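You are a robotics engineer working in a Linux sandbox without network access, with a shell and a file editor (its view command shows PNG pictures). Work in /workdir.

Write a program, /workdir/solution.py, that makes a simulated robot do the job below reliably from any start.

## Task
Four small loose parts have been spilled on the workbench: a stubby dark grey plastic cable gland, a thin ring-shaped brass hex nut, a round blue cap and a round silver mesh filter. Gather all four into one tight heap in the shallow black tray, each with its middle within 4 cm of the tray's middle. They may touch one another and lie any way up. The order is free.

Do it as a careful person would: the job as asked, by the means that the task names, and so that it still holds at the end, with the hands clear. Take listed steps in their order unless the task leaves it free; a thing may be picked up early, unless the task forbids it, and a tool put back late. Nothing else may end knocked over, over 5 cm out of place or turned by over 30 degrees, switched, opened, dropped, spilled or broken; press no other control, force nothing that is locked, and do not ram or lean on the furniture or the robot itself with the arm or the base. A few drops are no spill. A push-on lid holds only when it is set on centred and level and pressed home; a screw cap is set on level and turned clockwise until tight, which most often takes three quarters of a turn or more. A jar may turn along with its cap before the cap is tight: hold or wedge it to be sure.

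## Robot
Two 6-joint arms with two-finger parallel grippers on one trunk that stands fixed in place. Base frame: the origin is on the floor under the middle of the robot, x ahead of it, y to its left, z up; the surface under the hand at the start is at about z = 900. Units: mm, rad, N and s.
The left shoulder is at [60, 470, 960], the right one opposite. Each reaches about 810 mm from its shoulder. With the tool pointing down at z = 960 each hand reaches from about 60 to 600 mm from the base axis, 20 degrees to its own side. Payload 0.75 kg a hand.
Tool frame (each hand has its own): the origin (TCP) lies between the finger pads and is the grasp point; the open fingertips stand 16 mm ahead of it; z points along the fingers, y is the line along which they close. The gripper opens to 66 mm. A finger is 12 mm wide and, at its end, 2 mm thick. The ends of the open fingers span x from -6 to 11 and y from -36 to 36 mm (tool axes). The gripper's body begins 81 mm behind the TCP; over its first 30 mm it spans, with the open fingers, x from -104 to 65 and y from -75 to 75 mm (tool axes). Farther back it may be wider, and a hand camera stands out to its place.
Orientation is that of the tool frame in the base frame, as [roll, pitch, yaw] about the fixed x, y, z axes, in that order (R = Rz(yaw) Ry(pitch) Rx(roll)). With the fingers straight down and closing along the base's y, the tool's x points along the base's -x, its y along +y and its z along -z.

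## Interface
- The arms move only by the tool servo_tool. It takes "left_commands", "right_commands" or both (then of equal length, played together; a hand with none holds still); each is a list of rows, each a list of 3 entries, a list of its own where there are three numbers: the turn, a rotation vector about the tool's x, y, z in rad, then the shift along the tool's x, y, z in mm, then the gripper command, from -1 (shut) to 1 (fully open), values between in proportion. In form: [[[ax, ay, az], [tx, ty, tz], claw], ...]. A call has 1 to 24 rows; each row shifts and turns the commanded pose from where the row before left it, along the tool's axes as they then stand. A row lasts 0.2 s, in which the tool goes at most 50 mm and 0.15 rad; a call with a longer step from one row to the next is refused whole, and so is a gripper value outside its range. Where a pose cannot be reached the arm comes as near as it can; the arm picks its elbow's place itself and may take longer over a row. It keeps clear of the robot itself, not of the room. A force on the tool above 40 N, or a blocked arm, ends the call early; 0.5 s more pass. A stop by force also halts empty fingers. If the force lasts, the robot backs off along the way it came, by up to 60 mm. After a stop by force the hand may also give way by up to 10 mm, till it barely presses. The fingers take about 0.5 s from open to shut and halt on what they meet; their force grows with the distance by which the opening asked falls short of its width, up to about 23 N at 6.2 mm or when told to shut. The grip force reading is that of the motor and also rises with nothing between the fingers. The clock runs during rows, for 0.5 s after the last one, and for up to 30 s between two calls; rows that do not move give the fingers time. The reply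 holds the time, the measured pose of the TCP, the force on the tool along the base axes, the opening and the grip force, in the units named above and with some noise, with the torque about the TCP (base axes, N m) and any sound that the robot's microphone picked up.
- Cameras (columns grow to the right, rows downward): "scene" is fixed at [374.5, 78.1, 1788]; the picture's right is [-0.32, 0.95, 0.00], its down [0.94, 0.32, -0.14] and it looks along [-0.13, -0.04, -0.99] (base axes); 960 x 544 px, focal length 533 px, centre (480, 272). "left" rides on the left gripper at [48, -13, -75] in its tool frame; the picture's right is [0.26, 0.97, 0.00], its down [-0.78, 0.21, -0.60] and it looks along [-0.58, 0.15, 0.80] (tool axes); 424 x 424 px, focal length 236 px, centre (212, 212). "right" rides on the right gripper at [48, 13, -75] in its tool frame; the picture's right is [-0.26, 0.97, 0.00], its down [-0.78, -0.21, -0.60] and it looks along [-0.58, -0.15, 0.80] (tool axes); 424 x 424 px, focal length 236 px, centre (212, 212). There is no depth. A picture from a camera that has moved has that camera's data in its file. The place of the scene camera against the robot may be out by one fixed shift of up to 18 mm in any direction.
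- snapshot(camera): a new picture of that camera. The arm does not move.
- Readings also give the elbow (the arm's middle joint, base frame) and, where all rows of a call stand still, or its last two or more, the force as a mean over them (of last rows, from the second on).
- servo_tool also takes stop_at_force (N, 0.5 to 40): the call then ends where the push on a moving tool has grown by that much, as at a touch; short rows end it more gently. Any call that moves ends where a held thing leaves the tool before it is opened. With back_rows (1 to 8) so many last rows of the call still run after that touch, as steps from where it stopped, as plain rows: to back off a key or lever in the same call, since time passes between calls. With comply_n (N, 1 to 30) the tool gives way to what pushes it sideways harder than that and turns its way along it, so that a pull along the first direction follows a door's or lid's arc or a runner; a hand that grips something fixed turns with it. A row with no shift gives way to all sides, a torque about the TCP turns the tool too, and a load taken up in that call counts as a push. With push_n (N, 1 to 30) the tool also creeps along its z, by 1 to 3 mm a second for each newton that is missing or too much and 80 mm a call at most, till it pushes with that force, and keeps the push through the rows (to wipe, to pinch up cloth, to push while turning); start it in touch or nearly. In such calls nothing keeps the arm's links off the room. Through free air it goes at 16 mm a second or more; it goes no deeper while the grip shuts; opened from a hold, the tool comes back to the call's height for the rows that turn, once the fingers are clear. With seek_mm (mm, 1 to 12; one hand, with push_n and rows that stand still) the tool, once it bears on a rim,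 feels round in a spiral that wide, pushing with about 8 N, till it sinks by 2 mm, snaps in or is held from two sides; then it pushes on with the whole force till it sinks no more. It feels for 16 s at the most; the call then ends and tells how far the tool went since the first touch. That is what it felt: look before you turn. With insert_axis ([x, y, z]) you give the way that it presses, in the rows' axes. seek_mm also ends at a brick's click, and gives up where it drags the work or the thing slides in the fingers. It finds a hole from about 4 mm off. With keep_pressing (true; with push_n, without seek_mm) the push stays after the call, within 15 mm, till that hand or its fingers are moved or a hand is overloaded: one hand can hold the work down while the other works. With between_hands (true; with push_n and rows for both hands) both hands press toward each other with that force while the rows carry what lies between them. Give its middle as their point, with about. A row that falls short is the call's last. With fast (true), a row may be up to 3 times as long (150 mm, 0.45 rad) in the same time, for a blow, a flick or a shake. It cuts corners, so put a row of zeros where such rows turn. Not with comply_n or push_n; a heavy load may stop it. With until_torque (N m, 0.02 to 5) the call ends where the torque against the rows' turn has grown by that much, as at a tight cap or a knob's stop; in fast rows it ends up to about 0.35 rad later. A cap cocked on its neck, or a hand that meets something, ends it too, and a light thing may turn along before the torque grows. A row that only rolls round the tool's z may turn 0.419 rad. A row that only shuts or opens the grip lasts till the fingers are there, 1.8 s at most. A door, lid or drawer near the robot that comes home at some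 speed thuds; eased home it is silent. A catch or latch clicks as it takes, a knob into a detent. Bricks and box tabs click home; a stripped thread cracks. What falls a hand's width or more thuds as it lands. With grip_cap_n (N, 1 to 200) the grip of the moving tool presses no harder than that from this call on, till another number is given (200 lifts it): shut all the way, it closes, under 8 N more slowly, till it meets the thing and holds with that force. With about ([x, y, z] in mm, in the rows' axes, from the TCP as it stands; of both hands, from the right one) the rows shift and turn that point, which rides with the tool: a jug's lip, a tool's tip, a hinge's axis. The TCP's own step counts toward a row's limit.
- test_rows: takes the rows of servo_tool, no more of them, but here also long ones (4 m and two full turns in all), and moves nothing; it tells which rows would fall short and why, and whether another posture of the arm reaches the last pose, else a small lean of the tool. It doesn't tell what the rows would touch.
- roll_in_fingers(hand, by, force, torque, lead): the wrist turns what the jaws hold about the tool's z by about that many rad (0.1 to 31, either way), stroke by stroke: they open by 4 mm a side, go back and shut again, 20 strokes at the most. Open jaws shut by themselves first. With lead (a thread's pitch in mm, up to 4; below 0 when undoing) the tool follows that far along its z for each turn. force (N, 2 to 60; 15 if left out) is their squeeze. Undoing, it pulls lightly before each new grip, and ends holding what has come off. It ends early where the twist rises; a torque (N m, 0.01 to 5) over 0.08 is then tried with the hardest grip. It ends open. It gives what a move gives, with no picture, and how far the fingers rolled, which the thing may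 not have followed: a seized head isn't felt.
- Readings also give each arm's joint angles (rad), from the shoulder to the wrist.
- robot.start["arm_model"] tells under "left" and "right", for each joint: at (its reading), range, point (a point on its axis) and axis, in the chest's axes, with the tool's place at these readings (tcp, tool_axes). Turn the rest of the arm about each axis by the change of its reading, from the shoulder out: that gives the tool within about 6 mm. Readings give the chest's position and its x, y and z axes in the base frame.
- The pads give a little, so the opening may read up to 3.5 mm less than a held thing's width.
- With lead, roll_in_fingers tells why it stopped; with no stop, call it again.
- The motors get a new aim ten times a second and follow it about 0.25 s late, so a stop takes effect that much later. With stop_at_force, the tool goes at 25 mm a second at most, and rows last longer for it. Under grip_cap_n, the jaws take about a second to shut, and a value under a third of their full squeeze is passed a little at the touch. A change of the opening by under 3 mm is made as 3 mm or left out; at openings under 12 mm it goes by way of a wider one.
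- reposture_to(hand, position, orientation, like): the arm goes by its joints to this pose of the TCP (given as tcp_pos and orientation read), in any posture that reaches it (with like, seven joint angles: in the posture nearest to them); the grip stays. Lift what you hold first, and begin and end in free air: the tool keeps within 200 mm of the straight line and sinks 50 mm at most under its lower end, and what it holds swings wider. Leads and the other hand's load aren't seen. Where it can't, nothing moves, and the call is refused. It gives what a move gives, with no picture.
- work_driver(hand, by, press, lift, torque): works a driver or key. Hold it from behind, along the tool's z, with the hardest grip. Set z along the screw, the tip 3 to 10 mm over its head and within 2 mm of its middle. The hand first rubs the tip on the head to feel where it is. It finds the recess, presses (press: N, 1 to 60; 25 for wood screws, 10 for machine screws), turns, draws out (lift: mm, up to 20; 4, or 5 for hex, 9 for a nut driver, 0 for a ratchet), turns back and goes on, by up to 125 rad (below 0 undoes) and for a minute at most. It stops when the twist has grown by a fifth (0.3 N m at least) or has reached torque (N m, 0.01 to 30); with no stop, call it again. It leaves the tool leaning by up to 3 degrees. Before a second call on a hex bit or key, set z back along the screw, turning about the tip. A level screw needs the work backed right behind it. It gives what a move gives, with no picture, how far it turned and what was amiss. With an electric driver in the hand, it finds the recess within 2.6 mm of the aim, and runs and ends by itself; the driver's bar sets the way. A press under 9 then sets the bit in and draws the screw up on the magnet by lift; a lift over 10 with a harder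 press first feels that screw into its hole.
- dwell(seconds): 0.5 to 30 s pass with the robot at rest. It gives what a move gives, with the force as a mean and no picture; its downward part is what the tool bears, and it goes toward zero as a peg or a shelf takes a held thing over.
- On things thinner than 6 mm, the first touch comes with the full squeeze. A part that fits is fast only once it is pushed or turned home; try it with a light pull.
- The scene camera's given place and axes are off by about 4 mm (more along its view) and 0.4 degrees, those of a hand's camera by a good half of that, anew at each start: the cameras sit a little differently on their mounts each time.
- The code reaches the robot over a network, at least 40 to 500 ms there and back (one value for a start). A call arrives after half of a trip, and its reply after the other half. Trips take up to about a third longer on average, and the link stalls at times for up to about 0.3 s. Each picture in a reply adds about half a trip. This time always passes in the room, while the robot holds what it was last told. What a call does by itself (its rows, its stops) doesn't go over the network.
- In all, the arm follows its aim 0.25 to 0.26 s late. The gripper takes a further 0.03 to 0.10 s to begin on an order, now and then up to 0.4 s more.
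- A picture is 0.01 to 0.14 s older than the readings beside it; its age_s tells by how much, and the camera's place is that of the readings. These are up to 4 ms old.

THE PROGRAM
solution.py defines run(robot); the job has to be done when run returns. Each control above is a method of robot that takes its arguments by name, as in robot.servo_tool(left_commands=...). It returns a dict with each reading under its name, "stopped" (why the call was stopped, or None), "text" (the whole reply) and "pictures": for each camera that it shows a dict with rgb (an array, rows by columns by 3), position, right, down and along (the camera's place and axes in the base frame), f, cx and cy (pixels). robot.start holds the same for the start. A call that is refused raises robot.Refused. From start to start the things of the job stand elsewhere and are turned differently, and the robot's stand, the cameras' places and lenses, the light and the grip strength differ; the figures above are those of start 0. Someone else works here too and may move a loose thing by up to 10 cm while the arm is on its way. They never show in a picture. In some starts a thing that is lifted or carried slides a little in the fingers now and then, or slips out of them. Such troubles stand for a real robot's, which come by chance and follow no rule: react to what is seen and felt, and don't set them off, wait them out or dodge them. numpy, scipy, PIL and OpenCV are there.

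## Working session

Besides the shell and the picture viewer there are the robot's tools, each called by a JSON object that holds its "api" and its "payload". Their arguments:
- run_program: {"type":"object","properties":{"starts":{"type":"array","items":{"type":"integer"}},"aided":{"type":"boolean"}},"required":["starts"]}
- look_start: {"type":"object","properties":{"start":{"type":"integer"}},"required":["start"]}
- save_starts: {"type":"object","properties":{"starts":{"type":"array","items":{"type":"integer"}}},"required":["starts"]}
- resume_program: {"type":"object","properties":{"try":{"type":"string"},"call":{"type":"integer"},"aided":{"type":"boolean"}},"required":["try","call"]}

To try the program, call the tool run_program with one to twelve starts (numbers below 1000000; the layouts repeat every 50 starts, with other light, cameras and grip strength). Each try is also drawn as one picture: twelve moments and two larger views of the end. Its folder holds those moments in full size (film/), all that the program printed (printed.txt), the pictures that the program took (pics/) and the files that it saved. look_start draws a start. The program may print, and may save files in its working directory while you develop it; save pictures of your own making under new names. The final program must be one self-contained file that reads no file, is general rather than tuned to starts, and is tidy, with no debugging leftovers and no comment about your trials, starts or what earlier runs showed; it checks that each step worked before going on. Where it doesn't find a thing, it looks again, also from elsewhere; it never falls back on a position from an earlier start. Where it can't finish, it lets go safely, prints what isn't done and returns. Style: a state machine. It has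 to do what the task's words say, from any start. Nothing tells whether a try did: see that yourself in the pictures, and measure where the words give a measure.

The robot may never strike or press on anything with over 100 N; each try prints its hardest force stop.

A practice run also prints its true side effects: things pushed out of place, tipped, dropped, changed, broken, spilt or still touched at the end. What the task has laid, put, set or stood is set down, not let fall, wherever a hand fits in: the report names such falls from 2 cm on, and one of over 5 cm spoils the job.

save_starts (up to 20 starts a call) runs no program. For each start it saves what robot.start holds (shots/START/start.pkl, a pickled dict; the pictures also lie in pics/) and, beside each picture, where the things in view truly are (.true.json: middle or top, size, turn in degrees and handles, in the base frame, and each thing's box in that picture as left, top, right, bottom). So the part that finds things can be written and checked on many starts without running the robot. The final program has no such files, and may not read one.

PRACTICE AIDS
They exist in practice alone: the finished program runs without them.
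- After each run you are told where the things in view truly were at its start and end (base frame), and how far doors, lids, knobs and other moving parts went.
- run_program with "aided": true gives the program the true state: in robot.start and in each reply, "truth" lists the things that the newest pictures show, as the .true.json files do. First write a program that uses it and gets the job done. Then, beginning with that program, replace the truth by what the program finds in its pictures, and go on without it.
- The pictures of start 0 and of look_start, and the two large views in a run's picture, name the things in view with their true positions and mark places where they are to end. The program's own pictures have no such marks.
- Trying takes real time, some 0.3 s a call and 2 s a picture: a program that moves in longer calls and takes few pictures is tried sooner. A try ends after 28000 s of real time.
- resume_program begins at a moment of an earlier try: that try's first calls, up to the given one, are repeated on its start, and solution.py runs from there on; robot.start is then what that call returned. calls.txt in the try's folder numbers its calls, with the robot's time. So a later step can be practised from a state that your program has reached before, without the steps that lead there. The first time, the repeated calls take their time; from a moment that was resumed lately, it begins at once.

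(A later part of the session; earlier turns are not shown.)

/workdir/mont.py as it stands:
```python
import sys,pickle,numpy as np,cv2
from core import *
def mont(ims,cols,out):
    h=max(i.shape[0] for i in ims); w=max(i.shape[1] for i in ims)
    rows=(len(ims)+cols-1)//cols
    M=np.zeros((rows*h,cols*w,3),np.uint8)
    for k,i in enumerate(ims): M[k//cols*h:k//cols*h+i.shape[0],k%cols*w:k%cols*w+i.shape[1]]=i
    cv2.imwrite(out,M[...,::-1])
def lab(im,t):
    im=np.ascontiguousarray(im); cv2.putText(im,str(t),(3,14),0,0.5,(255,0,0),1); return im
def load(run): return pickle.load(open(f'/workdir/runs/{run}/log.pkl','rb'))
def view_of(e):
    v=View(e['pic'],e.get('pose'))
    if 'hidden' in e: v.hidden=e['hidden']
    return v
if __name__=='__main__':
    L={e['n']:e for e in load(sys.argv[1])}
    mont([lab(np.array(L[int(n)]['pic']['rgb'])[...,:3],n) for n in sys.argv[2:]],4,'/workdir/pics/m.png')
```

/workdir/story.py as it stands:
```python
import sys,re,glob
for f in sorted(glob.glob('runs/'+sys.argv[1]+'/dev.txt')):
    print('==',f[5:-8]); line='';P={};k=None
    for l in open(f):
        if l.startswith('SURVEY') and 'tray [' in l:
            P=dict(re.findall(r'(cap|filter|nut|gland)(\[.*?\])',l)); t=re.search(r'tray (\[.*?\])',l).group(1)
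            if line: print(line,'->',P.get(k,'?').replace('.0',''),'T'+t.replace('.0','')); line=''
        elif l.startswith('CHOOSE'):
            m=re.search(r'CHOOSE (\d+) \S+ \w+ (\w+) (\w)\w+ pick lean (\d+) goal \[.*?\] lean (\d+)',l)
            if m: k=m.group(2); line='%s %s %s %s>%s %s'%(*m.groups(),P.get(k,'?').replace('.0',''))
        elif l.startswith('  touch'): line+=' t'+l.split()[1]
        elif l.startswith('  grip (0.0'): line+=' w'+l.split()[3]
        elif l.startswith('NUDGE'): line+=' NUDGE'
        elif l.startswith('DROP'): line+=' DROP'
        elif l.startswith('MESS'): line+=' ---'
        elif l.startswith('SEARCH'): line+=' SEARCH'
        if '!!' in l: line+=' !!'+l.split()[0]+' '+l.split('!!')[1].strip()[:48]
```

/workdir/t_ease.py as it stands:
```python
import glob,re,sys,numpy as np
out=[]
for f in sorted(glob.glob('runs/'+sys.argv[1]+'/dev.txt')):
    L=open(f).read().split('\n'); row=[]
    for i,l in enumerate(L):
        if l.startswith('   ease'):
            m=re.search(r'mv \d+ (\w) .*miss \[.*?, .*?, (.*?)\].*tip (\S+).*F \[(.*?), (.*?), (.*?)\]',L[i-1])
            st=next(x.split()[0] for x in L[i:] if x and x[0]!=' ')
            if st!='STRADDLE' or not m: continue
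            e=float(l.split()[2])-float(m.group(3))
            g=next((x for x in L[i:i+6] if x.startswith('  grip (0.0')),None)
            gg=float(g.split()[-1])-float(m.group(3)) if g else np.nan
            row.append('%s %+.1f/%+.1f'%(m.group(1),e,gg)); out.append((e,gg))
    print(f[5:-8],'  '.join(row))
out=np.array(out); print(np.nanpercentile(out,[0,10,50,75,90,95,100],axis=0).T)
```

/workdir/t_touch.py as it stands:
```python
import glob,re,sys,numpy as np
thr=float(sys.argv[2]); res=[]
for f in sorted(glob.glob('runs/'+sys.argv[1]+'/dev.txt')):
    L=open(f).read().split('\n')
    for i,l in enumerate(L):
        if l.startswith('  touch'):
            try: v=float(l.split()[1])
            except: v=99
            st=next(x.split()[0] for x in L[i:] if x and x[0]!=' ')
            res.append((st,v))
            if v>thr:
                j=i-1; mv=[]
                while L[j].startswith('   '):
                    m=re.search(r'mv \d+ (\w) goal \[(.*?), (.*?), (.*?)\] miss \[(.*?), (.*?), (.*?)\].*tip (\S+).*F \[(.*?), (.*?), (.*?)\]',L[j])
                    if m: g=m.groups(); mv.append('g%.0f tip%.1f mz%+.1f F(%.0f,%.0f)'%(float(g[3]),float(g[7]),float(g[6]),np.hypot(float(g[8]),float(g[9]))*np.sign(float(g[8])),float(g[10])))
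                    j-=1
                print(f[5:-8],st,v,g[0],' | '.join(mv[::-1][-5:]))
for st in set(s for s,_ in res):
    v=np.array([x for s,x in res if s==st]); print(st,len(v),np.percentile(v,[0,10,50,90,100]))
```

{"api": "run_program", "payload": {"starts": [6,11,56,75,58,61], "aided": true}}

```text
start 6: the program ran to its end; ended at 257 s after 123 calls; force stops 0; side effects: none; picture: runs/017_start6/film.png
truly, at the start (base frame, mm): brass back nut middle [420.0, 205.0, 903.0], turned -89.0 degrees; antistatic tray top [471.0, -70.0, 902.0], turned -90.0 degrees; cable gland middle [381.0, 163.0, 910.0], turned -18.0 degrees; thread cap middle [353.0, -181.0, 905.0], turned -48.0 degrees; mesh filter middle [406.0, -208.0, 905.0], turned -50.0 degrees; antistatic tray middle [471.0, -70.0, 906.0], turned -90.0 degrees; flash button middle [577.0, -343.0, 943.0], slid to -0.0 (shut 0.0, open 2.0); programmer lid middle [649.0, -300.0, 959.0], turned to -0.0 degrees (shut 0.0, open 105.0); board programmer middle [635.0, -300.0, 927.0], turned -90.0 degrees; display lens middle [628.0, 62.0, 904.0], turned 145.0 degrees
truly, at the end (base frame, mm): brass back nut middle [461.0, -99.0, 905.0], turned -161.0 degrees; antistatic tray top [472.0, -70.0, 902.0], turned -90.0 degrees; cable gland middle [496.0, -61.0, 912.0], turned 4.0 degrees; thread cap middle [460.0, -56.0, 908.0], turned -44.0 degrees; mesh filter middle [498.0, -90.0, 907.0], turned -46.0 degrees; bench scale tare button middle [569.0, -785.0, 919.0], slid to -0.0 (shut 0.0, open 2.0); red vent tap middle [622.0, -542.0, 953.0], turned to 90.0 degrees (shut 0.0, open 90.0); top stock drawer middle [499.0, -820.0, 779.0], slid to 0.0 (shut 0.0, open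 475.0); bench scale middle [655.0, -730.0, 909.0], turned -90.0 degrees; air proof tester middle [630.0, -500.0, 942.0], turned -90.0 degrees; brass port plug middle [666.0, -534.0, 960.0], turned -90.0 degrees
truly, parts that move: flash button slides from 0 (shut) to 2 (open) mm: -0 at the start, -0 to -0 on the way, -0 at the end; programmer lid turns from 0 (shut) to 105 (open) degrees: -0 at the start, -0 to -0 on the way, -0 at the end; red vent tap turns from 0 (shut) to 90 (open) degrees: 90 at the start, 90 to 90 on the way, 90 at the end; hand pump plunger slides from 0 (shut) to 35 (open) mm: -0 at the start, -0 to -0 on the way, -0 at the end; right double base unit door turns from 0 (shut) to 108 (open) degrees: 0 at the start, 0 to 0 on the way, 0 at the end; bench scale tare button slides from 0 (shut) to 2 (open) mm: -0 at the start, -0 to -0 on the way, -0 at the end; top stock drawer slides from 0 (shut) to 475 (open) mm: 0 at the start, 0 to 0 on the way, 0 at the end
All four parts are in the heap.

start 11: the program ran to its end; ended at 216 s after 130 calls; force stops 0; side effects: none; picture: runs/017_start11/film.png
truly, at the start (base frame, mm): brass back nut middle [436.0, 285.0, 903.0], turned -104.0 degrees; antistatic tray top [445.0, 128.0, 902.0], turned -177.0 degrees; cable gland middle [333.0, 291.0, 910.0], turned -14.0 degrees; thread cap middle [417.0, -47.0, 905.0], turned -145.0 degrees; mesh filter middle [365.0, -34.0, 905.0], turned -110.0 degrees; antistatic tray middle [445.0, 128.0, 906.0], turned -177.0 degrees; flash button middle [577.0, -193.0, 943.0], slid to -0.0 (shut 0.0, open 2.0); programmer lid middle [649.0, -150.0, 959.0], turned to -0.0 degrees (shut 0.0, open 105.0); board programmer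 middle [635.0, -150.0, 927.0], turned -90.0 degrees; display lens middle [628.0, 212.0, 904.0], turned 145.0 degrees
truly, at the end (base frame, mm): brass back nut middle [434.0, 101.0, 905.0], turned 146.0 degrees; antistatic tray top [449.0, 121.0, 902.0], turned -177.0 degrees; cable gland middle [464.0, 142.0, 912.0], turned -15.0 degrees; thread cap middle [425.0, 139.0, 907.0], turned -148.0 degrees; mesh filter middle [468.0, 106.0, 907.0], turned -94.0 degrees; bench scale tare button middle [569.0, -635.0, 919.0], slid to -0.0 (shut 0.0, open 2.0); top stock drawer middle [499.0, -670.0, 779.0], slid to 0.0 (shut 0.0, open 475.0); measuring jug middle [640.0, -850.0, 977.0], turned -90.0 degrees; bench scale middle [655.0, -580.0, 909.0], turned -90.0 degrees
truly, parts that move: flash button slides from 0 (shut) to 2 (open) mm: -0 at the start, -0 to -0 on the way, -0 at the end; programmer lid turns from 0 (shut) to 105 (open) degrees: -0 at the start, -0 to -0 on the way, -0 at the end; blue rig tap lever turns from 0 (shut) to 90 (open) degrees: 0 at the start, 0 to 0 on the way, 0 at the end; hand pump plunger slides from 0 (shut) to 35 (open) mm: -0 at the start, -0 to -0 on the way, -0 at the end; red vent tap turns from 0 (shut) to 90 (open) degrees: 90 at the start, 90 to 90 on the way, 90 at the end; right double base unit door turns from 0 (shut) to 108 (open) degrees: 0 at the start, 0 to 0 on the way, 0 at the end; ribbed union nut turns from 0 (shut) to 360 (open) degrees: 0 at the start, 0 to 0 on the way, 0 at the end; bench scale tare button slides from 0 (shut) to 2 (open) mm: -0 at the start, -0 to -0 on the way, -0 at the end
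All four parts are in the heap.

start 56: the program ran to its end; ended at 224 s after 132 calls; force stops 0; side effects: none; picture: runs/017_start56/film.png
truly, at the start (base frame, mm): brass back nut middle [420.0, 205.0, 903.0], turned -89.0 degrees; antistatic tray top [471.0, -70.0, 902.0], turned -90.0 degrees; cable gland middle [381.0, 163.0, 910.0], turned -18.0 degrees; thread cap middle [353.0, -181.0, 905.0], turned -48.0 degrees; mesh filter middle [406.0, -208.0, 905.0], turned -50.0 degrees; antistatic tray middle [471.0, -70.0, 906.0], turned -90.0 degrees; failed resin print middle [577.0, 864.0, 917.0], turned -65.0 degrees; flash button middle [577.0, -343.0, 943.0], slid to -0.0 (shut 0.0, open 2.0); spacers drawer middle [618.0, 1000.0, 973.0], slid to 0.0 (shut 0.0, open 105.0); spare drawer middle [618.0, 1000.0, 919.0], slid to 0.0 (shut 0.0, open 105.0); display lens middle [628.0, 62.0, 904.0], turned 145.0 degrees; programmer lid middle [650.0, -300.0, 959.0], turned to -0.0 degrees (shut 0.0, open 105.0); board programmer middle [635.0, -300.0, 927.0], turned -90.0 degrees
truly, at the end (base frame, mm): brass back nut middle [456.0, -97.0, 905.0], turned -175.0 degrees; antistatic tray top [474.0, -71.0, 902.0], turned -90.0 degrees; cable gland middle [499.0, -62.0, 912.0], turned 0.0 degrees; thread cap middle [462.0, -52.0, 908.0], turned -45.0 degrees; mesh filter middle [493.0, -90.0, 907.0], turned -43.0 degrees; bench scale tare button middle [569.0, -785.0, 919.0], slid to -0.0 (shut 0.0, open 2.0); top stock drawer middle [499.0, -820.0, 779.0], slid to 0.0 (shut 0.0, open 475.0); red vent tap middle [622.0, -542.0, 953.0], turned to 90.0 degrees (shut 0.0, open 90.0); bench scale middle [655.0, -730.0, 909.0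], turned -90.0 degrees; air proof tester middle [630.0, -500.0, 942.0], turned -90.0 degrees; brass port plug middle [666.0, -534.0, 960.0], turned -90.0 degrees
truly, parts that move: flash button slides from 0 (shut) to 2 (open) mm: -0 at the start, -0 to -0 on the way, -0 at the end; spacers drawer slides from 0 (shut) to 105 (open) mm: 0 at the start, 0 to 0 on the way, 0 at the end; spare drawer slides from 0 (shut) to 105 (open) mm: 0 at the start, 0 to 0 on the way, 0 at the end; programmer lid turns from 0 (shut) to 105 (open) degrees: -0 at the start, -0 to -0 on the way, -0 at the end; red vent tap turns from 0 (shut) to 90 (open) degrees: 90 at the start, 90 to 90 on the way, 90 at the end; hand pump plunger slides from 0 (shut) to 35 (open) mm: -0 at the start, -0 to -0 on the way, -0 at the end; right double base unit door turns from 0 (shut) to 108 (open) degrees: 0 at the start, 0 to 0 on the way, 0 at the end; bench scale tare button slides from 0 (shut) to 2 (open) mm: -0 at the start, -0 to -0 on the way, -0 at the end
All four parts are in the heap.

start 75: the program ran to its end; ended at 216 s after 121 calls; force stops 0; side effects: none; picture: runs/017_start75/film.png
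truly, at the start (base frame, mm): brass back nut middle [546.0, 175.0, 903.0], turned 170.0 degrees; antistatic tray top [520.0, 31.0, 902.0], turned 92.0 degrees; cable gland middle [404.0, 127.0, 910.0], turned -148.0 degrees; thread cap middle [417.0, -103.0, 905.0], turned -38.0 degrees; mesh filter middle [417.0, -163.0, 905.0], turned 56.0 degrees; antistatic tray middle [520.0, 31.0, 906.0], turned 92.0 degrees; failed resin print middle [627.0, 914.0, 917.0], turned -65.0 degrees; flash button middle [627.0, -293.0, 943.0], slid to -0.0 (shut 0.0, open 2.0)
truly, at the end (base frame, mm): brass back nut middle [503.0, 10.0, 905.0], turned 143.0 degrees; antistatic tray top [518.0, 31.0, 902.0], turned 91.0 degrees; cable gland middle [538.0, 50.0, 912.0], turned -103.0 degrees; thread cap middle [504.0, 52.0, 907.0], turned -31.0 degrees; mesh filter middle [540.0, 15.0, 907.0], turned 54.0 degrees; bench scale tare button middle [619.0, -735.0, 919.0], slid to -0.0 (shut 0.0, open 2.0); top stock drawer middle [549.0, -770.0, 779.0], slid to 0.0 (shut 0.0, open 475.0)
truly, parts that move: flash button slides from 0 (shut) to 2 (open) mm: -0 at the start, -0 to -0 on the way, -0 at the end; top stock drawer slides from 0 (shut) to 475 (open) mm: 0 at the start, 0 to 0 on the way, 0 at the end; programmer lid turns from 0 (shut) to 105 (open) degrees: -0 at the start, -0 to -0 on the way, -0 at the end; hand pump plunger slides from 0 (shut) to 35 (open) mm: -0 at the start, -0 to -0 on the way, -0 at the end; right double base unit door turns from 0 (shut) to 108 (open) degrees: 0 at the start, 0 to 0 on the way, 0 at the end; meter power button slides from 0 (shut) to 1 (open) mm: -0 at the start, -0 to -0 on the way, -0 at the end; ribbed union nut turns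 from 0 (shut) to 360 (open) degrees: 0 at the start, 0 to 0 on the way, 0 at the end; bench scale tare button slides from 0 (shut) to 2 (open) mm: -0 at the start, -0 to -0 on the way, -0 at the end
All four parts are in the heap.

start 58: the program ran to its end; ended at 265 s after 133 calls; force stops 0; side effects: none; picture: runs/017_start58/film.png
truly, at the start (base frame, mm): brass back nut middle [524.0, 207.0, 903.0], turned 135.0 degrees; antistatic tray top [489.0, -17.0, 902.0], turned 108.0 degrees; cable gland middle [532.0, 146.0, 910.0], turned 159.0 degrees; thread cap middle [351.0, -20.0, 905.0], turned -106.0 degrees; mesh filter middle [434.0, -185.0, 905.0], turned 80.0 degrees; antistatic tray middle [489.0, -17.0, 906.0], turned 108.0 degrees; failed resin print middle [627.0, 914.0, 917.0], turned -65.0 degrees; flash button middle [627.0, -293.0, 943.0], slid to -0.0 (shut 0.0, open 2.0)
truly, at the end (base frame, mm): brass back nut middle [472.0, -38.0, 905.0], turned 72.0 degrees; antistatic tray top [490.0, -17.0, 902.0], turned 108.0 degrees; cable gland middle [508.0, 2.0, 912.0], turned -162.0 degrees; thread cap middle [474.0, 1.0, 907.0], turned -113.0 degrees; mesh filter middle [512.0, -31.0, 907.0], turned 88.0 degrees; bench scale tare button middle [619.0, -735.0, 919.0], slid to -0.0 (shut 0.0, open 2.0); top stock drawer middle [549.0, -770.0, 779.0], slid to 0.0 (shut 0.0, open 475.0)
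truly, parts that move: flash button slides from 0 (shut) to 2 (open) mm: -0 at the start, -0 to -0 on the way, -0 at the end; top stock drawer slides from 0 (shut) to 475 (open) mm: 0 at the start, 0 to 0 on the way, 0 at the end; programmer lid turns from 0 (shut) to 105 (open) degrees: -0 at the start, -0 to -0 on the way, -0 at the end; hand pump plunger slides from 0 (shut) to 35 (open) mm: -0 at the start, -0 to -0 on the way, -0 at the end; right double base unit door turns from 0 (shut) to 108 (open) degrees: 0 at the start, 0 to 0 on the way, 0 at the end; ribbed union nut turns from 0 (shut) to 360 (open) degrees: 0 at the start, 0 to 0 on the way, 0 at the end; bench scale tare button slides from 0 (shut) to 2 (open) mm: -0 at the start, -0 to -0 on the way, -0 at the end
All four parts are in the heap.

start 61: the program ran to its end; ended at 194 s after 112 calls; force stops 0; side effects: none; picture: runs/017_start61/film.png
truly, at the start (base frame, mm): brass back nut middle [436.0, 285.0, 903.0], turned -104.0 degrees; antistatic tray top [445.0, 128.0, 902.0], turned -177.0 degrees; cable gland middle [333.0, 291.0, 910.0], turned -14.0 degrees; thread cap middle [417.0, -47.0, 905.0], turned -145.0 degrees; mesh filter middle [365.0, -34.0, 905.0], turned -110.0 degrees; antistatic tray middle [445.0, 128.0, 906.0], turned -177.0 degrees; flash button middle [577.0, -193.0, 943.0], slid to -0.0 (shut 0.0, open 2.0); display lens middle [628.0, 212.0, 904.0], turned 145.0 degrees; programmer lid middle [650.0, -150.0, 959.0], turned to -0.0 degrees (shut 0.0, open 105.0); board programmer middle [635.0, -150.0, 927.0], turned -90.0 degrees; white probe lead middle [694.0, 336.0, 905.0]; circuit board middle [721.0, 225.0, 906.0], turned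 0.0 degrees; grey printed turbine body middle [731.0, 293.0, 921.0], turned 97.0 degrees
truly, at the end (base frame, mm): brass back nut middle [432.0, 105.0, 905.0], turned 140.0 degrees; antistatic tray top [447.0, 126.0, 902.0], turned -177.0 degrees; cable gland middle [458.0, 147.0, 912.0], turned 30.0 degrees; thread cap middle [425.0, 146.0, 907.0], turned -147.0 degrees; mesh filter middle [463.0, 111.0, 907.0], turned -101.0 degrees; bench scale tare button middle [569.0, -635.0, 919.0], slid to -0.0 (shut 0.0, open 2.0); top stock drawer middle [499.0, -670.0, 779.0], slid to 0.0 (shut 0.0, open 475.0); measuring jug middle [640.0, -850.0, 977.0], turned -90.0 degrees; bench scale middle [655.0, -580.0, 909.0], turned -90.0 degrees
truly, parts that move: flash button slides from 0 (shut) to 2 (open) mm: -0 at the start, -0 to -0 on the way, -0 at the end; programmer lid turns from 0 (shut) to 105 (open) degrees: -0 at the start, -0 to -0 on the way, -0 at the end; blue rig tap lever turns from 0 (shut) to 90 (open) degrees: 0 at the start, 0 to 0 on the way, 0 at the end; hand pump plunger slides from 0 (shut) to 35 (open) mm: -0 at the start, -0 to -0 on the way, -0 at the end; red vent tap turns from 0 (shut) to 90 (open) degrees: 90 at the start, 90 to 90 on the way, 90 at the end; right double base unit door turns from 0 (shut) to 108 (open) degrees: 0 at the start, 0 to 0 on the way, 0 at the end; bench scale tare button slides from 0 (shut) to 2 (open) mm: -0 at the start, -0 to -0 on the way, -0 at the end; top stock drawer slides from 0 (shut) to 475 (open) mm: 0 at the start, 0 to 0 on the way, 0 at the end
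All four parts are in the heap.
```

```bash
cd /workdir && python3 story.py '017*'; python3 t_touch.py '017*' 3.0; python3 t_ease.py '017*'
```

```text
== 017_start11
4 cap l 24>0 [-28, -176] t1.8 w29.9 t0.2 -> [-22, 17] T[454, 131]
38 filter l 14>4 [-81, -160] t1.7 t1.5 w23.1 t-0.8 -> [20, -16] T[452, 129]
76 nut l 0>0 [-10, 163] t0.9 w30.3 t0.9 -> [-15, -21] T[456, 126]
104 gland l 0>0 [-117, 171] t0.5 w18.5 t0.3 -> [16, 21] T[456, 126]
== 017_start56
3 cap r 0>14 [-119, -112] t1.7 w30.5 t0.1 -> [-12, 22] T[484, -67]
34 filter r 0>12 [-68, -138] t1.4 w23.0 t-0.1 -> [21, -19] T[484, -67]
59 nut l 0>46 [-54, 281] t-0.4 w30.2 t0.1 -> [-17, -26] T[484, -67]
95 gland l 0>44 [-93, 237] t0.9 t0.9 w18.5 t2.5 -> [27, 10] T[484, -67]
== 017_start58
4 cap r 0>20 [-140, -3] t2.4 t2.3 w30.5 t0.1 -> [-17, 18] T[485, -28]
45 filter r 0>20 [-55, -171] t-0.1 w23.2 t1.8 -> [24, -16] T[485, -29]
75 nut l 0>34 [37, 228] t0.8 w30.5 t1.0 -> [-19, -23] T[487, -28]
107 gland l 10>38 [42, 165] t1.1 w18.4 t3.0 -> [18, 19] T[488, -28]
== 017_start6
3 cap r 0>10 [-120, -115] t1.2 w30.4 t0.7 -> [-14, 16] T[475, -80]
32 filter r 0>10 [-66, -141] t1.3 w23.2 t0.6 -> [23, -22] T[475, -80]
59 nut l 0>44 [-53, 281] t-2.9 w30.4 t0.2 -> [-10, -30] T[475, -80]
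95 gland l 0>46 [-93, 237] t-0.7 w18.4 t2.3 -> [26, 10] T[475, -80]
== 017_start61
4 cap l 26>0 [-27, -176] t2.6 w30.0 t-0.2 -> [-22, 20] T[452, 120]
37 filter l 16>4 [-81, -162] t2.4 w12.7 t2.2 -> [16, -15] T[453, 120]
63 nut l 0>0 [-12, 160] t2.1 w30.2 t-0.0 -> [-14, -21] T[453, 120]
87 gland l 0>0 [-115, 165] t2.3 w18.4 t-0.5 -> [12, 22] T[453, 120]
== 017_start75
4 cap r 0>34 [-106, -136] t-1.3 w30.1 t0.8 -> [-15, 21] T[517, 12]
36 filter r 0>34 [-106, -194] t-1.0 w22.8 t0.9 -> [24, -17] T[515, 15]
64 nut l 10>30 [29, 146] t2.8 w30.4 t0.6 -> [-15, -21] T[515, 15]
94 gland l 0>32 [-114, 98] t3.2 w18.3 t2.8 -> [20, 19] T[516, 15]
017_start75 STRADDLE 3.2 l g929 tip910.6 mz+0.6 F(5,7) | g924 tip905.4 mz+0.5 F(6,7) | g920 tip903.1 mz+2.0 F(3,12) | g916 tip903.1 mz+5.8 F(8,18)
SET_DOWN 24 [-0.8  -0.17  0.6   2.44  3.  ]
STRADDLE 27 [-2.9  -0.82  1.3   2.48  3.2 ]
017_start11 l +0.2/+0.5  l +0.0/+nan  l +0.0/+0.0  l +0.2/+0.5  l +0.0/+0.2
017_start56 r +0.0/+0.1  r +0.0/+0.0  l +0.3/+0.1  l +0.8/+nan  l +0.2/+0.6
017_start58 r +1.2/+nan  r +0.0/+0.0  r +1.3/+1.8  l +0.0/+0.2  l +0.0/+0.4
017_start6 r +0.1/+0.3  r +0.1/+0.0  l +0.2/+0.4  l +0.6/+0.7
017_start61 l +0.0/+0.1  l +0.3/+4.1  l +0.0/+0.2  l +0.1/+0.2
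017_start75 r +0.2/+0.4  r +0.2/+0.4  l +0.1/+0.6  l +0.0/+0.4
[[0.    0.    0.1   0.2   0.68  1.08  1.3  ]
 [0.    0.    0.35  0.5   0.67  1.635 4.1  ]]
```

```bash
cd /workdir && cat mkmess.sh && cat mess.py 2>/dev/null | head -50; ./mkmess.sh -22 16 0.7 && tail -5 solution.py
```

```text
#!/bin/sh
cd /workdir; (cat core.py dev.py mess.py; echo "LO,HI,TILT=$1,$2,$3") > solution.py


# ======== practice scenario: scatter the parts round the rim first ========
class Messy(Job):
    def __init__(s,r):
        super().__init__(r); s.messing=True; s.done=set()
        s.rng=np.random.default_rng(int(abs(r.start['right_tcp_pos'][0]*10+r.start['left_tcp_pos'][1]*1000)))
    def gathered(s,k): return k in s.done if s.messing else super().gathered(k)
    def heap_place(s,slot):
        if not s.messing: return super().heap_place(slot)
        for _ in range(3000):
            xy=s.tray.xy+s.rng.uniform(-120,120,2); o=s.tray.outside(xy)
            if LO<o<HI and xy[0]>340 and s.arm.lean_needed(xy)<0.5 and s.room.plan.sample(s.room.to_clutter,xy[None])[0]>25:
                return np.r_[xy,BENCH_Z],Hand(hand_axes(s.arm.heading_to(xy),max(s.arm.lean_needed(xy),s.rng.uniform(0,TILT))),30)
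        s.done.add(s.part.kind); return super().heap_place(slot)
    def set_down(s):
        if not s.messing or s.goal[0][2]>BENCH_Z or s.tray.outside(s.goal[0][:2])>HI: return super().set_down()
        _p('DROP',s.part.kind.name,'outside %.0f'%s.tray.outside(s.goal[0][:2]))
        s.arm.set_grip(s.arm.width+20); s.done.add(s.part.kind)
        return s.survey
    def survey(s):
        if s.messing and len(s.done)==4:
            s.messing=False; s.tries=dict.fromkeys(KINDS,0); _p('MESS DONE',s.robot.n+1)
        return super().survey()
def run(robot):
    try:
        _J[0]=Messy(_Spy(robot)); _J[0].run()
    finally:
        open('dev.txt','w').write('\n'.join(_out)+'\n')
        _pk.dump(_LOG,open('log.pkl','wb'))
        _J[0]=Messy(_Spy(robot)); _J[0].run()
    finally:
        open('dev.txt','w').write('\n'.join(_out)+'\n')
        _pk.dump(_LOG,open('log.pkl','wb'))
LO,HI,TILT=-22,16,0.7
```

{"api": "run_program", "payload": {"starts": [59,62,63,66,72], "aided": true}}

```text
start 59: the program ran to its end; ended at 621 s after 328 calls; force stops 1, the hardest at 40 N; side effects: none; picture: runs/018_start59/film.png
truly, at the start (base frame, mm): brass back nut middle [451.0, 247.0, 903.0], turned -1.0 degrees; antistatic tray top [444.0, 37.0, 902.0], turned -79.0 degrees; cable gland middle [430.0, 187.0, 910.0], turned -145.0 degrees; thread cap middle [299.0, -68.0, 905.0], turned -7.0 degrees; mesh filter middle [319.0, -190.0, 905.0], turned 78.0 degrees; antistatic tray middle [444.0, 37.0, 906.0], turned -79.0 degrees; flash button middle [577.0, -243.0, 943.0], slid to -0.0 (shut 0.0, open 2.0); display lens middle [628.0, 162.0, 904.0], turned 145.0 degrees; programmer lid middle [649.0, -200.0, 959.0], turned to -0.0 degrees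 (shut 0.0, open 105.0); board programmer middle [635.0, -200.0, 927.0], turned -90.0 degrees
truly, at the end (base frame, mm): brass back nut middle [436.0, 16.0, 905.0], turned -41.0 degrees; antistatic tray top [455.0, 28.0, 902.0], turned -76.0 degrees; cable gland middle [471.0, 51.0, 911.0], turned 27.0 degrees; thread cap middle [442.0, 51.0, 907.0], turned 24.0 degrees; mesh filter middle [470.0, 17.0, 908.0], turned 10.0 degrees; bench scale tare button middle [569.0, -685.0, 919.0], slid to -0.0 (shut 0.0, open 2.0); top stock drawer middle [499.0, -720.0, 779.0], slid to 0.0 (shut 0.0, open 475.0); bench scale middle [655.0, -630.0, 909.0], turned -90.0 degrees; red vent tap middle [622.0, -442.0, 953.0], turned to 90.0 degrees (shut 0.0, open 90.0); measuring jug middle [640.0, -900.0, 977.0], turned -90.0 degrees
truly, parts that move: flash button slides from 0 (shut) to 2 (open) mm: -0 at the start, -0 to -0 on the way, -0 at the end; programmer lid turns from 0 (shut) to 105 (open) degrees: -0 at the start, -0 to -0 on the way, -0 at the end; bench scale tare button slides from 0 (shut) to 2 (open) mm: -0 at the start, -0 to -0 on the way, -0 at the end; red vent tap turns from 0 (shut) to 90 (open) degrees: 90 at the start, 90 to 90 on the way, 90 at the end; hand pump plunger slides from 0 (shut) to 35 (open) mm: -0 at the start, -0 to -0 on the way, -0 at the end; right double base unit door turns from 0 (shut) to 108 (open) degrees: 0 at the start, 0 to 0 on the way, 0 at the end; blue rig tap lever turns from 0 (shut) to 90 (open) degrees: 0 at the start, 0 to 0 on the way, 0 at the end; ribbed union nut turns from 0 (shut) to 360 (open) degrees: 0 at the start, 0 to 0 on the way, 0 at the end
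Trouble: the mesh filter is not in the jaws
Trouble: stopped in row 4 (left hand): the force on the tool passed its limit at 40 N (the readings are from after the stop); the commanded pose is now the measured one
All four parts are in the heap.

start 62: the program ran to its end; ended at 654 s after 329 calls; force stops 0; side effects: none; picture: runs/018_start62/film.png
truly, at the start (base frame, mm): brass back nut middle [462.0, 221.0, 903.0], turned 70.0 degrees; antistatic tray top [365.0, 24.0, 902.0], turned 101.0 degrees; cable gland middle [404.0, 256.0, 910.0], turned -93.0 degrees; thread cap middle [310.0, -130.0, 905.0], turned -10.0 degrees; mesh filter middle [436.0, -189.0, 905.0], turned 144.0 degrees; antistatic tray middle [365.0, 24.0, 906.0], turned 101.0 degrees; flash button middle [577.0, -243.0, 943.0], slid to -0.0 (shut 0.0, open 2.0); display lens middle [628.0, 162.0, 904.0], turned 145.0 degrees; programmer lid middle [649.0, -200.0, 959.0], turned to -0.0 degrees (shut 0.0, open 105.0); board programmer middle [635.0, -200.0, 927.0], turned -90.0 degrees
truly, at the end (base frame, mm): brass back nut middle [349.0, 5.0, 905.0], turned -148.0 degrees; antistatic tray top [366.0, 25.0, 902.0], turned 101.0 degrees; cable gland middle [354.0, 44.0, 912.0], turned -149.0 degrees; thread cap middle [392.0, 36.0, 907.0], turned 161.0 degrees; mesh filter middle [571.0, 24.0, 909.0], turned 8.0 degrees; bench scale tare button middle [569.0, -685.0, 919.0], slid to -0.0 (shut 0.0, open 2.0); top stock drawer middle [499.0, -720.0, 779.0], slid to 0.0 (shut 0.0, open 475.0); bench scale middle [655.0, -630.0, 909.0], turned -90.0 degrees; measuring jug middle [640.0, -900.0, 977.0], turned -90.0 degrees
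truly, parts that move: flash button slides from 0 (shut) to 2 (open) mm: -0 at the start, -0 to -0 on the way, -0 at the end; programmer lid turns from 0 (shut) to 105 (open) degrees: -0 at the start, -0 to -0 on the way, -0 at the end; hand pump plunger slides from 0 (shut) to 35 (open) mm: -0 at the start, -0 to -0 on the way, -0 at the end; right double base unit door turns from 0 (shut) to 108 (open) degrees: 0 at the start, 0 to 0 on the way, 0 at the end; red vent tap turns from 0 (shut) to 90 (open) degrees: 90 at the start, 90 to 90 on the way, 90 at the end; meter power button slides from 0 (shut) to 1 (open) mm: -0 at the start, -0 to -0 on the way, -0 at the end; blue rig tap lever turns from 0 (shut) to 90 (open) degrees: 0 at the start, 0 to 0 on the way, 0 at the end; brass union nut turns from 0 (shut) to 360 (open) degrees: -0 at the start, -0 to -0 on the way, -0 at the end
Trouble: the mesh filter is not in the jaws
Not in the heap: mesh filter

start 63: the program ran to its end; ended at 581 s after 362 calls; force stops 0; side effects: none; picture: runs/018_start63/film.png
truly, at the start (base frame, mm): brass back nut middle [435.0, 312.0, 903.0], turned -7.0 degrees; antistatic tray top [450.0, 57.0, 902.0], turned -93.0 degrees; cable gland middle [353.0, 300.0, 910.0], turned -25.0 degrees; thread cap middle [310.0, 82.0, 905.0], turned 38.0 degrees; mesh filter middle [450.0, -211.0, 905.0], turned 77.0 degrees; antistatic tray middle [450.0, 57.0, 906.0], turned -93.0 degrees; flash button middle [577.0, -243.0, 943.0], slid to -0.0 (shut 0.0, open 2.0); display lens middle [628.0, 162.0, 904.0], turned 145.0 degrees; programmer lid middle [649.0, -200.0, 959.0], turned to -0.0 degrees (shut 0.0, open 105.0); board programmer middle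 [635.0, -200.0, 927.0], turned -90.0 degrees; white probe lead middle [694.0, 286.0, 905.0]
truly, at the end (base frame, mm): brass back nut middle [435.0, 40.0, 905.0], turned -104.0 degrees; antistatic tray top [451.0, 59.0, 902.0], turned -92.0 degrees; cable gland middle [472.0, 77.0, 911.0], turned 22.0 degrees; thread cap middle [435.0, 78.0, 907.0], turned -176.0 degrees; mesh filter middle [475.0, 43.0, 907.0], turned -93.0 degrees; bench scale tare button middle [569.0, -685.0, 919.0], slid to -0.0 (shut 0.0, open 2.0); top stock drawer middle [499.0, -720.0, 779.0], slid to 0.0 (shut 0.0, open 475.0); bench scale middle [655.0, -630.0, 909.0], turned -90.0 degrees; red vent tap middle [622.0, -442.0, 953.0], turned to 90.0 degrees (shut 0.0, open 90.0); measuring jug middle [640.0, -900.0, 977.0], turned -90.0 degrees
truly, parts that move: flash button slides from 0 (shut) to 2 (open) mm: -0 at the start, -0 to -0 on the way, -0 at the end; programmer lid turns from 0 (shut) to 105 (open) degrees: -0 at the start, -0 to -0 on the way, -0 at the end; top stock drawer slides from 0 (shut) to 475 (open) mm: 0 at the start, 0 to 0 on the way, 0 at the end; hand pump plunger slides from 0 (shut) to 35 (open) mm: -0 at the start, -0 to -0 on the way, -0 at the end; red vent tap turns from 0 (shut) to 90 (open) degrees: 90 at the start, 90 to 90 on the way, 90 at the end; meter power button slides from 0 (shut) to 1 (open) mm: -0 at the start, -0 to -0 on the way, -0 at the end; bench scale tare button slides from 0 (shut) to 2 (open) mm: -0 at the start, -0 to -0 on the way, -0 at the end
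Trouble: the mesh filter is not where it was seen
Trouble: the mesh filter is not in the jaws
Trouble: stopped in row 2 (right hand): the held thing left the tool; the commanded pose is now the measured one
Trouble: the mesh filter is not in the jaws
All four parts are in the heap.

start 66: the program ran to its end; ended at 890 s after 455 calls; force stops 0; side effects: none; picture: runs/018_start66/film.png
truly, at the start (base frame, mm): brass back nut middle [534.0, 285.0, 903.0], turned 101.0 degrees; antistatic tray top [442.0, 45.0, 902.0], turned -88.0 degrees; cable gland middle [357.0, 292.0, 910.0], turned 47.0 degrees; thread cap middle [410.0, -147.0, 905.0], turned 44.0 degrees; mesh filter middle [453.0, -227.0, 905.0], turned -149.0 degrees; antistatic tray middle [442.0, 45.0, 906.0], turned -88.0 degrees; flash button middle [627.0, -243.0, 943.0], slid to -0.0 (shut 0.0, open 2.0); failed resin print middle [627.0, 964.0, 917.0], turned -65.0 degrees
truly, at the end (base frame, mm): brass back nut middle [436.0, 14.0, 905.0], turned 144.0 degrees; antistatic tray top [447.0, 39.0, 902.0], turned -88.0 degrees; cable gland middle [467.0, 57.0, 912.0], turned 177.0 degrees; thread cap middle [427.0, 67.0, 907.0], turned -83.0 degrees; mesh filter middle [410.0, 12.0, 907.0], turned -87.0 degrees; bench scale tare button middle [619.0, -685.0, 919.0], slid to -0.0 (shut 0.0, open 2.0); top stock drawer middle [549.0, -720.0, 779.0], slid to 0.0 (shut 0.0, open 475.0)
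truly, parts that move: flash button slides from 0 (shut) to 2 (open) mm: -0 at the start, -0 to -0 on the way, -0 at the end; top stock drawer slides from 0 (shut) to 475 (open) mm: 0 at the start, 0 to 0 on the way, 0 at the end; programmer lid turns from 0 (shut) to 105 (open) degrees: -0 at the start, -0 to -0 on the way, -0 at the end; hand pump plunger slides from 0 (shut) to 35 (open) mm: -0 at the start, -0 to -0 on the way, -0 at the end; red vent tap turns from 0 (shut) to 90 (open) degrees: 90 at the start, 90 to 90 on the way, 90 at the end; right double base unit door turns from 0 (shut) to 108 (open) degrees: 0 at the start, 0 to 0 on the way, 0 at the end; left double base unit door turns from 0 (shut) to 108 (open) degrees: 0 at the start, 0 to 0 on the way, 0 at the end; bench scale tare button slides from 0 (shut) to 2 (open) mm: -0 at the start, -0 to -0 on the way, -0 at the end
Trouble: the jaws do not get round the mesh filter
Trouble: the mesh filter is not in the jaws
Trouble: the right arm cannot reach [421.  52. 951.]
Trouble: the mesh filter is not in the jaws
Not in the heap: mesh filter

start 72: the program ran to its end; ended at 660 s after 390 calls; force stops 0; side effects: none; picture: runs/018_start72/film.png
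truly, at the start (base frame, mm): brass back nut middle [456.0, 231.0, 903.0], turned 9.0 degrees; antistatic tray top [453.0, -45.0, 902.0], turned 99.0 degrees; cable gland middle [361.0, 190.0, 910.0], turned 19.0 degrees; thread cap middle [332.0, -71.0, 905.0], turned -164.0 degrees; mesh filter middle [457.0, -194.0, 905.0], turned 37.0 degrees; antistatic tray middle [453.0, -45.0, 906.0], turned 99.0 degrees; flash button middle [577.0, -343.0, 943.0], slid to -0.0 (shut 0.0, open 2.0); display lens middle [628.0, 62.0, 904.0], turned 145.0 degrees; programmer lid middle [649.0, -300.0, 959.0], turned to -0.0 degrees (shut 0.0, open 105.0); board programmer middle [635.0, -300.0, 927.0], turned -90.0 degrees
truly, at the end (base frame, mm): brass back nut middle [434.0, -52.0, 905.0], turned -10.0 degrees; antistatic tray top [454.0, -41.0, 902.0], turned 98.0 degrees; cable gland middle [445.0, -15.0, 911.0], turned -21.0 degrees; thread cap middle [465.0, -36.0, 907.0], turned 61.0 degrees; mesh filter middle [467.0, -54.0, 915.0], turned 143.0 degrees; bench scale tare button middle [569.0, -785.0, 919.0], slid to -0.0 (shut 0.0, open 2.0); red vent tap middle [622.0, -542.0, 953.0], turned to 90.0 degrees (shut 0.0, open 90.0); top stock drawer middle [499.0, -820.0, 779.0], slid to 0.0 (shut 0.0, open 475.0); bench scale middle [655.0, -730.0, 909.0], turned -90.0 degrees; air proof tester middle [630.0, -500.0, 942.0], turned -90.0 degrees; brass port plug middle [666.0, -534.0, 960.0], turned -90.0 degrees
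truly, parts that move: flash button slides from 0 (shut) to 2 (open) mm: -0 at the start, -0 to -0 on the way, -0 at the end; programmer lid turns from 0 (shut) to 105 (open) degrees: -0 at the start, -0 to -0 on the way, -0 at the end; red vent tap turns from 0 (shut) to 90 (open) degrees: 90 at the start, 90 to 90 on the way, 90 at the end; hand pump plunger slides from 0 (shut) to 35 (open) mm: -0 at the start, -0 to -0 on the way, -0 at the end; right double base unit door turns from 0 (shut) to 108 (open) degrees: 0 at the start, 0 to 0 on the way, 0 at the end; bench scale tare button slides from 0 (shut) to 2 (open) mm: -0 at the start, -0 to -0 on the way, -0 at the end; top stock drawer slides from 0 (shut) to 475 (open) mm: 0 at the start, 0 to 0 on the way, 0 at the end
Trouble: the mesh filter is not in the jaws
Trouble: the jaws do not get round the brass nut
Trouble: stopped in row 5 (right hand): the held thing left the tool; the commanded pose is now the measured one
Trouble: the cable gland is not where it was seen
Trouble: the cable gland is not where it was seen
All four parts are in the heap.
```

```bash
cd /workdir && python3 story.py '018*' | awk '/==/{p=0;print} /---/{p=1;next} p' | cut -c1-210
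```

```text
== 018_start59
103 cap l 18>6 [-17, -42] t1.7 w29.7 t-0.1 -> [-24, 18] T[453, 38]
130 filter l 0>20 [-53, 24] t1.5 t1.6 t1.4 w0.0 !!GRASP the mesh filter is not in the jaws -> ? T[453, 37]
169 nut l 0>14 [-43, 70] t-14.5 NUDGE -> [-24, 62] T[453, 37]
187 nut l 0>14 [-24, 62] t1.1 w34.3 t1.0 -> [-18, -12] T[455, 37]
213 gland l 0>14 [-64, 42] tstopped !!STRADDLE stopped in row 4 (left hand): the force on the t -> [-63, 40] T[455, 36]
227 gland l 0>14 [-63, 40] t4.1 NUDGE -> [-49, 42] T[456, 36]
245 filter l 0>22 [-64, 24] t-10.0 NUDGE -> [-60, 23] T[458, 34]
264 filter l 0>24 [-60, 23] t1.3 w17.1 t0.3 -> [15, -13] T[460, 30]
291 gland l 2>16 [-39, 42] t1.1 t1.0 w21.3 t0.0 -> [20, 22] T[460, 26]
== 018_start62
98 filter l 22>10 [125, -5] t-13.2 NUDGE -> [126, -13] T[366, 28]
115 filter l 24>10 [126, -13] t2.1 t1.9 t2.3 w0.0 !!GRASP the mesh filter is not in the jaws -> [117, 1] T[366, 28]
150 nut l 20>2 [115, -0] t1.9 t2.1 w30.3 t0.0 -> [-17, -20] T[366, 28]
188 gland r 10>16 [51, -50] t0.7 w18.4 t0.3 -> [-11, 20] T[367, 29]
 SEARCH -> [-11, 20] T[367, 29]
 SEARCH -> [-11, 20] T[367, 29]
 SEARCH -> [-11, 20] T[367, 29]
== 018_start63
97 cap r 0>30 [-111, -107] t-0.0 w30.4 t2.7 -> [-15, 20] T[443, 58]
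125 filter r 18>30 [50, -105] t6.7 t-0.4 !!STRADDLE the mesh filter is not where it was seen -> [49, -105] T[443, 59]
152 filter r 18>30 [49, -105] t-11.7 NUDGE -> [47, -120] T[443, 59]
175 nut l 12>8 [92, 74] t4.2 t4.3 w30.4 t-1.4 -> [-15, -19] T[442, 59]
209 gland l 0>8 [-114, -1] t1.8 w25.0 t-0.3 -> [23, 16] T[442, 60]
237 filter r 16>40 [48, -121] t-0.0 t-0.1 w0.0 !!GRASP the mesh filter is not in the jaws -> [77, -169] T[443, 60]
265 filter r 14>40 [77, -169] t-0.3 t-0.3 t0.1 w8.8 !!GRASP stopped in row 2 (right hand): the held thing le t-0.2 -> [78, -154] T[443, 60]
308 filter r 16>40 [78, -154] t-0.2 w0.0 !!GRASP the mesh filter is not in the jaws -> [68, -166] T[443, 60]
327 filter r 12>40 [68, -166] t0.3 t-0.2 w22.9 t1.1 -> [26, -18] T[445, 60]
== 018_start66
105 cap r 16>28 [12, -70] t-13.9 NUDGE -> [13, -50] T[444, 42]
123 cap l 22>6 [13, -50] t0.9 w30.4 t-0.0 -> [-20, 15] T[446, 40]
150 filter l 4>18 [-44, 3] t0.7 t0.6 t0.4 !!STRADDLE the jaws do not get round the mesh filter -> [105, 75] T[446, 39]
186 filter l 18>18 [105, 75] t-14.3 NUDGE -> [124, 65] T[446, 39]
209 nut l 24>14 [123, 66] t1.6 w30.4 t0.2 -> [-12, -18] T[447, 38]
234 gland l 0>12 [-116, -1] t0.7 w20.3 t0.4 -> [21, 21] T[446, 35]
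260 filter l 6>26 [-39, -5] t-12.0 NUDGE -> [-45, -4] T[442, 29]
277 filter l 6>26 [-45, -4] t9.8 w4.2 !!GRASP the mesh filter is not in the jaws -> [-58, 0] T[442, 28]
296 filter r 16>26 [-58, 0] t-12.2 NUDGE -> [-50, -2] T[442, 28]
315 filter r 16>26 [-50, -2] t2.3 !!STRADDLE the right arm cannot reach [421.  52. 951.] -> [-50, -2] T[442, 29]
334 filter r 16>26 [-50, -2] t2.6 NUDGE -> [-50, -2] T[442, 29]
353 filter r 16>26 [-50, -2] t1.3 w25.9 t0.3 -> [-50, -0] T[442, 32]
385 cap l 20>6 [38, -8] t1.6 w29.7 t0.3 -> [-19, 28] T[446, 28]
414 filter r 16>26 [-49, -2] t-12.4 NUDGE -> [-60, -25] T[446, 28]
433 filter r 10>26 [-60, -25] t0.4 w0.0 !!GRASP the mesh filter is not in the jaws -> [-37, -29] T[449, 36]
== 018_start72
97 cap r 2>12 [16, -70] t0.6 t0.6 w30.3 t0.5 -> [6, -3] T[452, -44]
132 filter r 10>6 [-57, 40] t-5.5 NUDGE -> [-57, 41] T[452, -44]
148 filter r 10>6 [-57, 41] t5.6 w0.0 !!GRASP the mesh filter is not in the jaws -> [-57, 44] T[452, -43]
167 nut r 8>6 [-41, 14] t0.9 t1.2 t1.1 !!STRADDLE the jaws do not get round the brass nut -> [-42, 17] T[448, -35]
202 nut r 10>6 [-42, 17] t-15.8 NUDGE -> [-38, 1] T[448, -36]
226 gland l 16>24 [-6, 46] t0.9 t1.0 w25.5 t0.9 -> [9, 21] T[449, -39]
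263 filter r 14>12 [-56, 51] t-5.3 NUDGE -> [-55, 51] T[449, -39]
279 filter r 14>12 [-55, 51] t0.5 t0.4 w22.8 !!SET_DOWN stopped in row 5 (right hand): the held thing le t12.1 -> [10, -27] T[450, -38]
315 nut r 6>6 [-36, 1] t0.2 w30.3 t0.9 -> [-20, -10] T[451, -39]
344 gland r 22>14 [16, 33] !!APPROACH the cable gland is not where it was seen -> [15, 33] T[451, -39]
350 gland r 20>14 [15, 33] !!APPROACH the cable gland is not where it was seen -> [16, 33] T[451, -39]
360 gland l 24>22 [16, 33] t2.1 w19.8 t0.7 -> [-5, 28] T[452, -41]
```

```bash
cd /workdir && cat mm.py; for s in 62 63 59; do echo == $s; awk '/MESS DONE/{p=1} p' runs/018_start$s/dev.txt | grep -E "sight|grip \(0|CHOOSE" | cut -c1-110 | awk '/CHOOSE/{f=($0~/filter/)} f' | head -34; done
```

```text
import sys
from mont import *
ims=[]
for a in sys.argv[1:]:
    run,ns=a.split(':'); L={e['n']:e for e in load(run)}
    for n in map(int,ns.split(',')):
        e=L[n]; rgb=np.ascontiguousarray(np.array(e['pic']['rgb'])[...,:3])
        if e['cam']=='scene':
            v=View(e['pic']); t=find_tray(v) or spot_tray(v); c=np.int32(v.project(np.r_[t.xy,900]))
            rgb=cv2.resize(rgb[max(c[1]-85,0):c[1]+85,c[0]-85:c[0]+85],(400,400),interpolation=cv2.INTER_CUBIC)
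        else: rgb=rgb[:400,12:412]
        ims.append(lab(rgb,run[4:]+' %d'%n))
mont(ims,4,'pics/m.png')
== 62
CHOOSE 98 t196 mesh filter left pick lean 22 goal [19.0, -18.0] lean 10 
  sight 101 z 900.0 [488.5, 27.5] corner 0 clarity 0.23 off [-24.5, -1.2] 
CHOOSE 115 t232 mesh filter left pick lean 24 goal [19.0, -18.0] lean 10 
  sight 118 z 900.0 [493.0, 12.6] corner 0 clarity 0.25 off [-30.9, -5.0] 
  sight 121 z 900.0 [493.0, 13.6] corner 0 clarity 0.26 off [1.5, 0.7] 
  sight 127 z 902.1 [487.0, 17.1] corner 0 clarity 0.24 off [6.8, -3.0] 
  sight 136 z 901.9 [494.5, 14.1] corner 0 clarity 0.26 off [-7.3, 3.7] 
  sight 144 z 902.3 [494.0, 14.6] corner 0 clarity 0.25 off [1.4, -0.5] 
  grip (0.0,) w 0.0 25.1 tip 903.2
== 63
CHOOSE 125 t214 mesh filter right pick lean 18 goal [19.0, -17.0] lean 30 
  sight 128 z 900.0 [492.7, -41.9] corner 0 clarity 0.30 off [-31.4, -0.1] 
  sight 132 z 900.0 [493.2, -41.9] corner 0 clarity 0.29 off [0.4, -0.5] 
  sight 138 z 906.7 [490.2, -47.9] corner 0 clarity 0.28 off [5.8, 6.2] 
  sight 147 z 899.6 [490.2, -47.9] corner 0 clarity 0.27 off [-0.3, -0.6] the mesh filter is not where it was 
CHOOSE 152 t254 mesh filter right pick lean 18 goal [19.0, -17.0] lean 30 
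  sight 159 z 900.0 [492.0, -40.4] corner 0 clarity 0.30 off [-32.8, 3.2] 
CHOOSE 237 t396 mesh filter right pick lean 16 goal [19.0, -17.0] lean 40 
  sight 240 z 900.0 [492.5, -54.4] corner 0 clarity 0.34 off [-27.7, 3.5] 
  sight 243 z 900.0 [493.0, -53.4] corner 0 clarity 0.34 off [-1.1, 0.8] 
  sight 250 z 900.0 [492.0, -54.4] corner 0 clarity 0.28 off [3.5, 1.8] 
  sight 258 z 899.9 [493.5, -51.4] corner 0 clarity 0.27 off [-2.3, -0.8] 
  grip (0.0,) w 0.0 0.1 tip 900.3
CHOOSE 265 t439 mesh filter right pick lean 14 goal [19.0, -17.0] lean 40 
  sight 268 z 900.0 [516.5, -108.5] corner 0 clarity 0.27 off [-15.1, 5.8] 
  sight 271 z 900.0 [519.5, -106.0] corner 0 clarity 0.25 off [-3.4, 1.1] 
  sight 280 z 899.7 [515.5, -109.5] corner 0 clarity 0.23 off [5.0, 1.1] 
  sight 288 z 899.7 [512.5, -110.0] corner 0 clarity 0.24 off [3.2, 0.4] 
  sight 298 z 900.1 [514.0, -111.0] corner 0 clarity 0.25 off [0.9, 0.5] 
  grip (0.0,) w 8.8 19.2 tip 899.9
CHOOSE 308 t496 mesh filter right pick lean 16 goal [19.0, -17.0] lean 40 
  sight 311 z 900.0 [523.8, -92.0] corner 0 clarity 0.24 off [-24.7, 1.7] 
  sight 314 z 900.0 [524.3, -93.0] corner 0 clarity 0.27 off [0.8, -1.6] 
  sight 320 z 899.8 [523.8, -91.0] corner 0 clarity 0.21 off [0.5, 1.6] 
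  grip (0.0,) w 0.0 0.1 tip 900.2
CHOOSE 327 t528 mesh filter right pick lean 12 goal [19.0, -17.0] lean 40 
  sight 330 z 900.0 [508.1, -106.7] corner 0 clarity 0.28 off [-11.6, 4.7] 
  sight 333 z 900.0 [507.6, -106.7] corner 0 clarity 0.27 off [0.7, -0.4] 
  sight 340 z 900.3 [503.6, -108.2] corner 0 clarity 0.24 off [3.0, 3.0] 
  sight 348 z 899.8 [503.1, -106.2] corner 0 clarity 0.25 off [-0.4, 3.1] 
  grip (0.0,) w 22.9 12.1 tip 901.6
== 59
CHOOSE 130 t245 mesh filter left pick lean 0 goal [19.0, -18.0] lean 20 
  sight 133 z 902.0 [400.9, 60.1] corner 0 clarity 0.19 off [2.9, -2.6] 
  sight 138 z 902.0 [406.4, 63.1] corner 0 clarity 0.18 off [-4.1, 4.9] 
  sight 145 z 903.5 [401.9, 64.6] corner 0 clarity 0.18 off [6.7, -0.3] 
  sight 154 z 903.6 [406.4, 59.6] corner 0 clarity 0.18 off [-3.6, -4.2] 
  sight 162 z 903.4 [406.9, 59.1] corner 0 clarity 0.18 off [0.5, -1.0] 
  grip (0.0,) w 0.0 0.7 tip 903.5
CHOOSE 245 t464 mesh filter left pick lean 0 goal [19.0, -18.0] lean 22 
  sight 248 z 902.0 [394.5, 59.6] corner 0 clarity 0.22 off [1.2, 0.2] 
CHOOSE 264 t504 mesh filter left pick lean 0 goal [19.0, -18.0] lean 24 
  sight 267 z 902.0 [397.9, 59.7] corner 0 clarity 0.27 off [3.9, 1.1] 
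  sight 270 z 902.0 [398.4, 59.7] corner 0 clarity 0.23 off [-0.5, -0.7] 
  sight 277 z 903.3 [399.4, 57.2] corner 0 clarity 0.24 off [-0.4, -1.1] 
  grip (0.0,) w 17.1 12.8 tip 903.0
```

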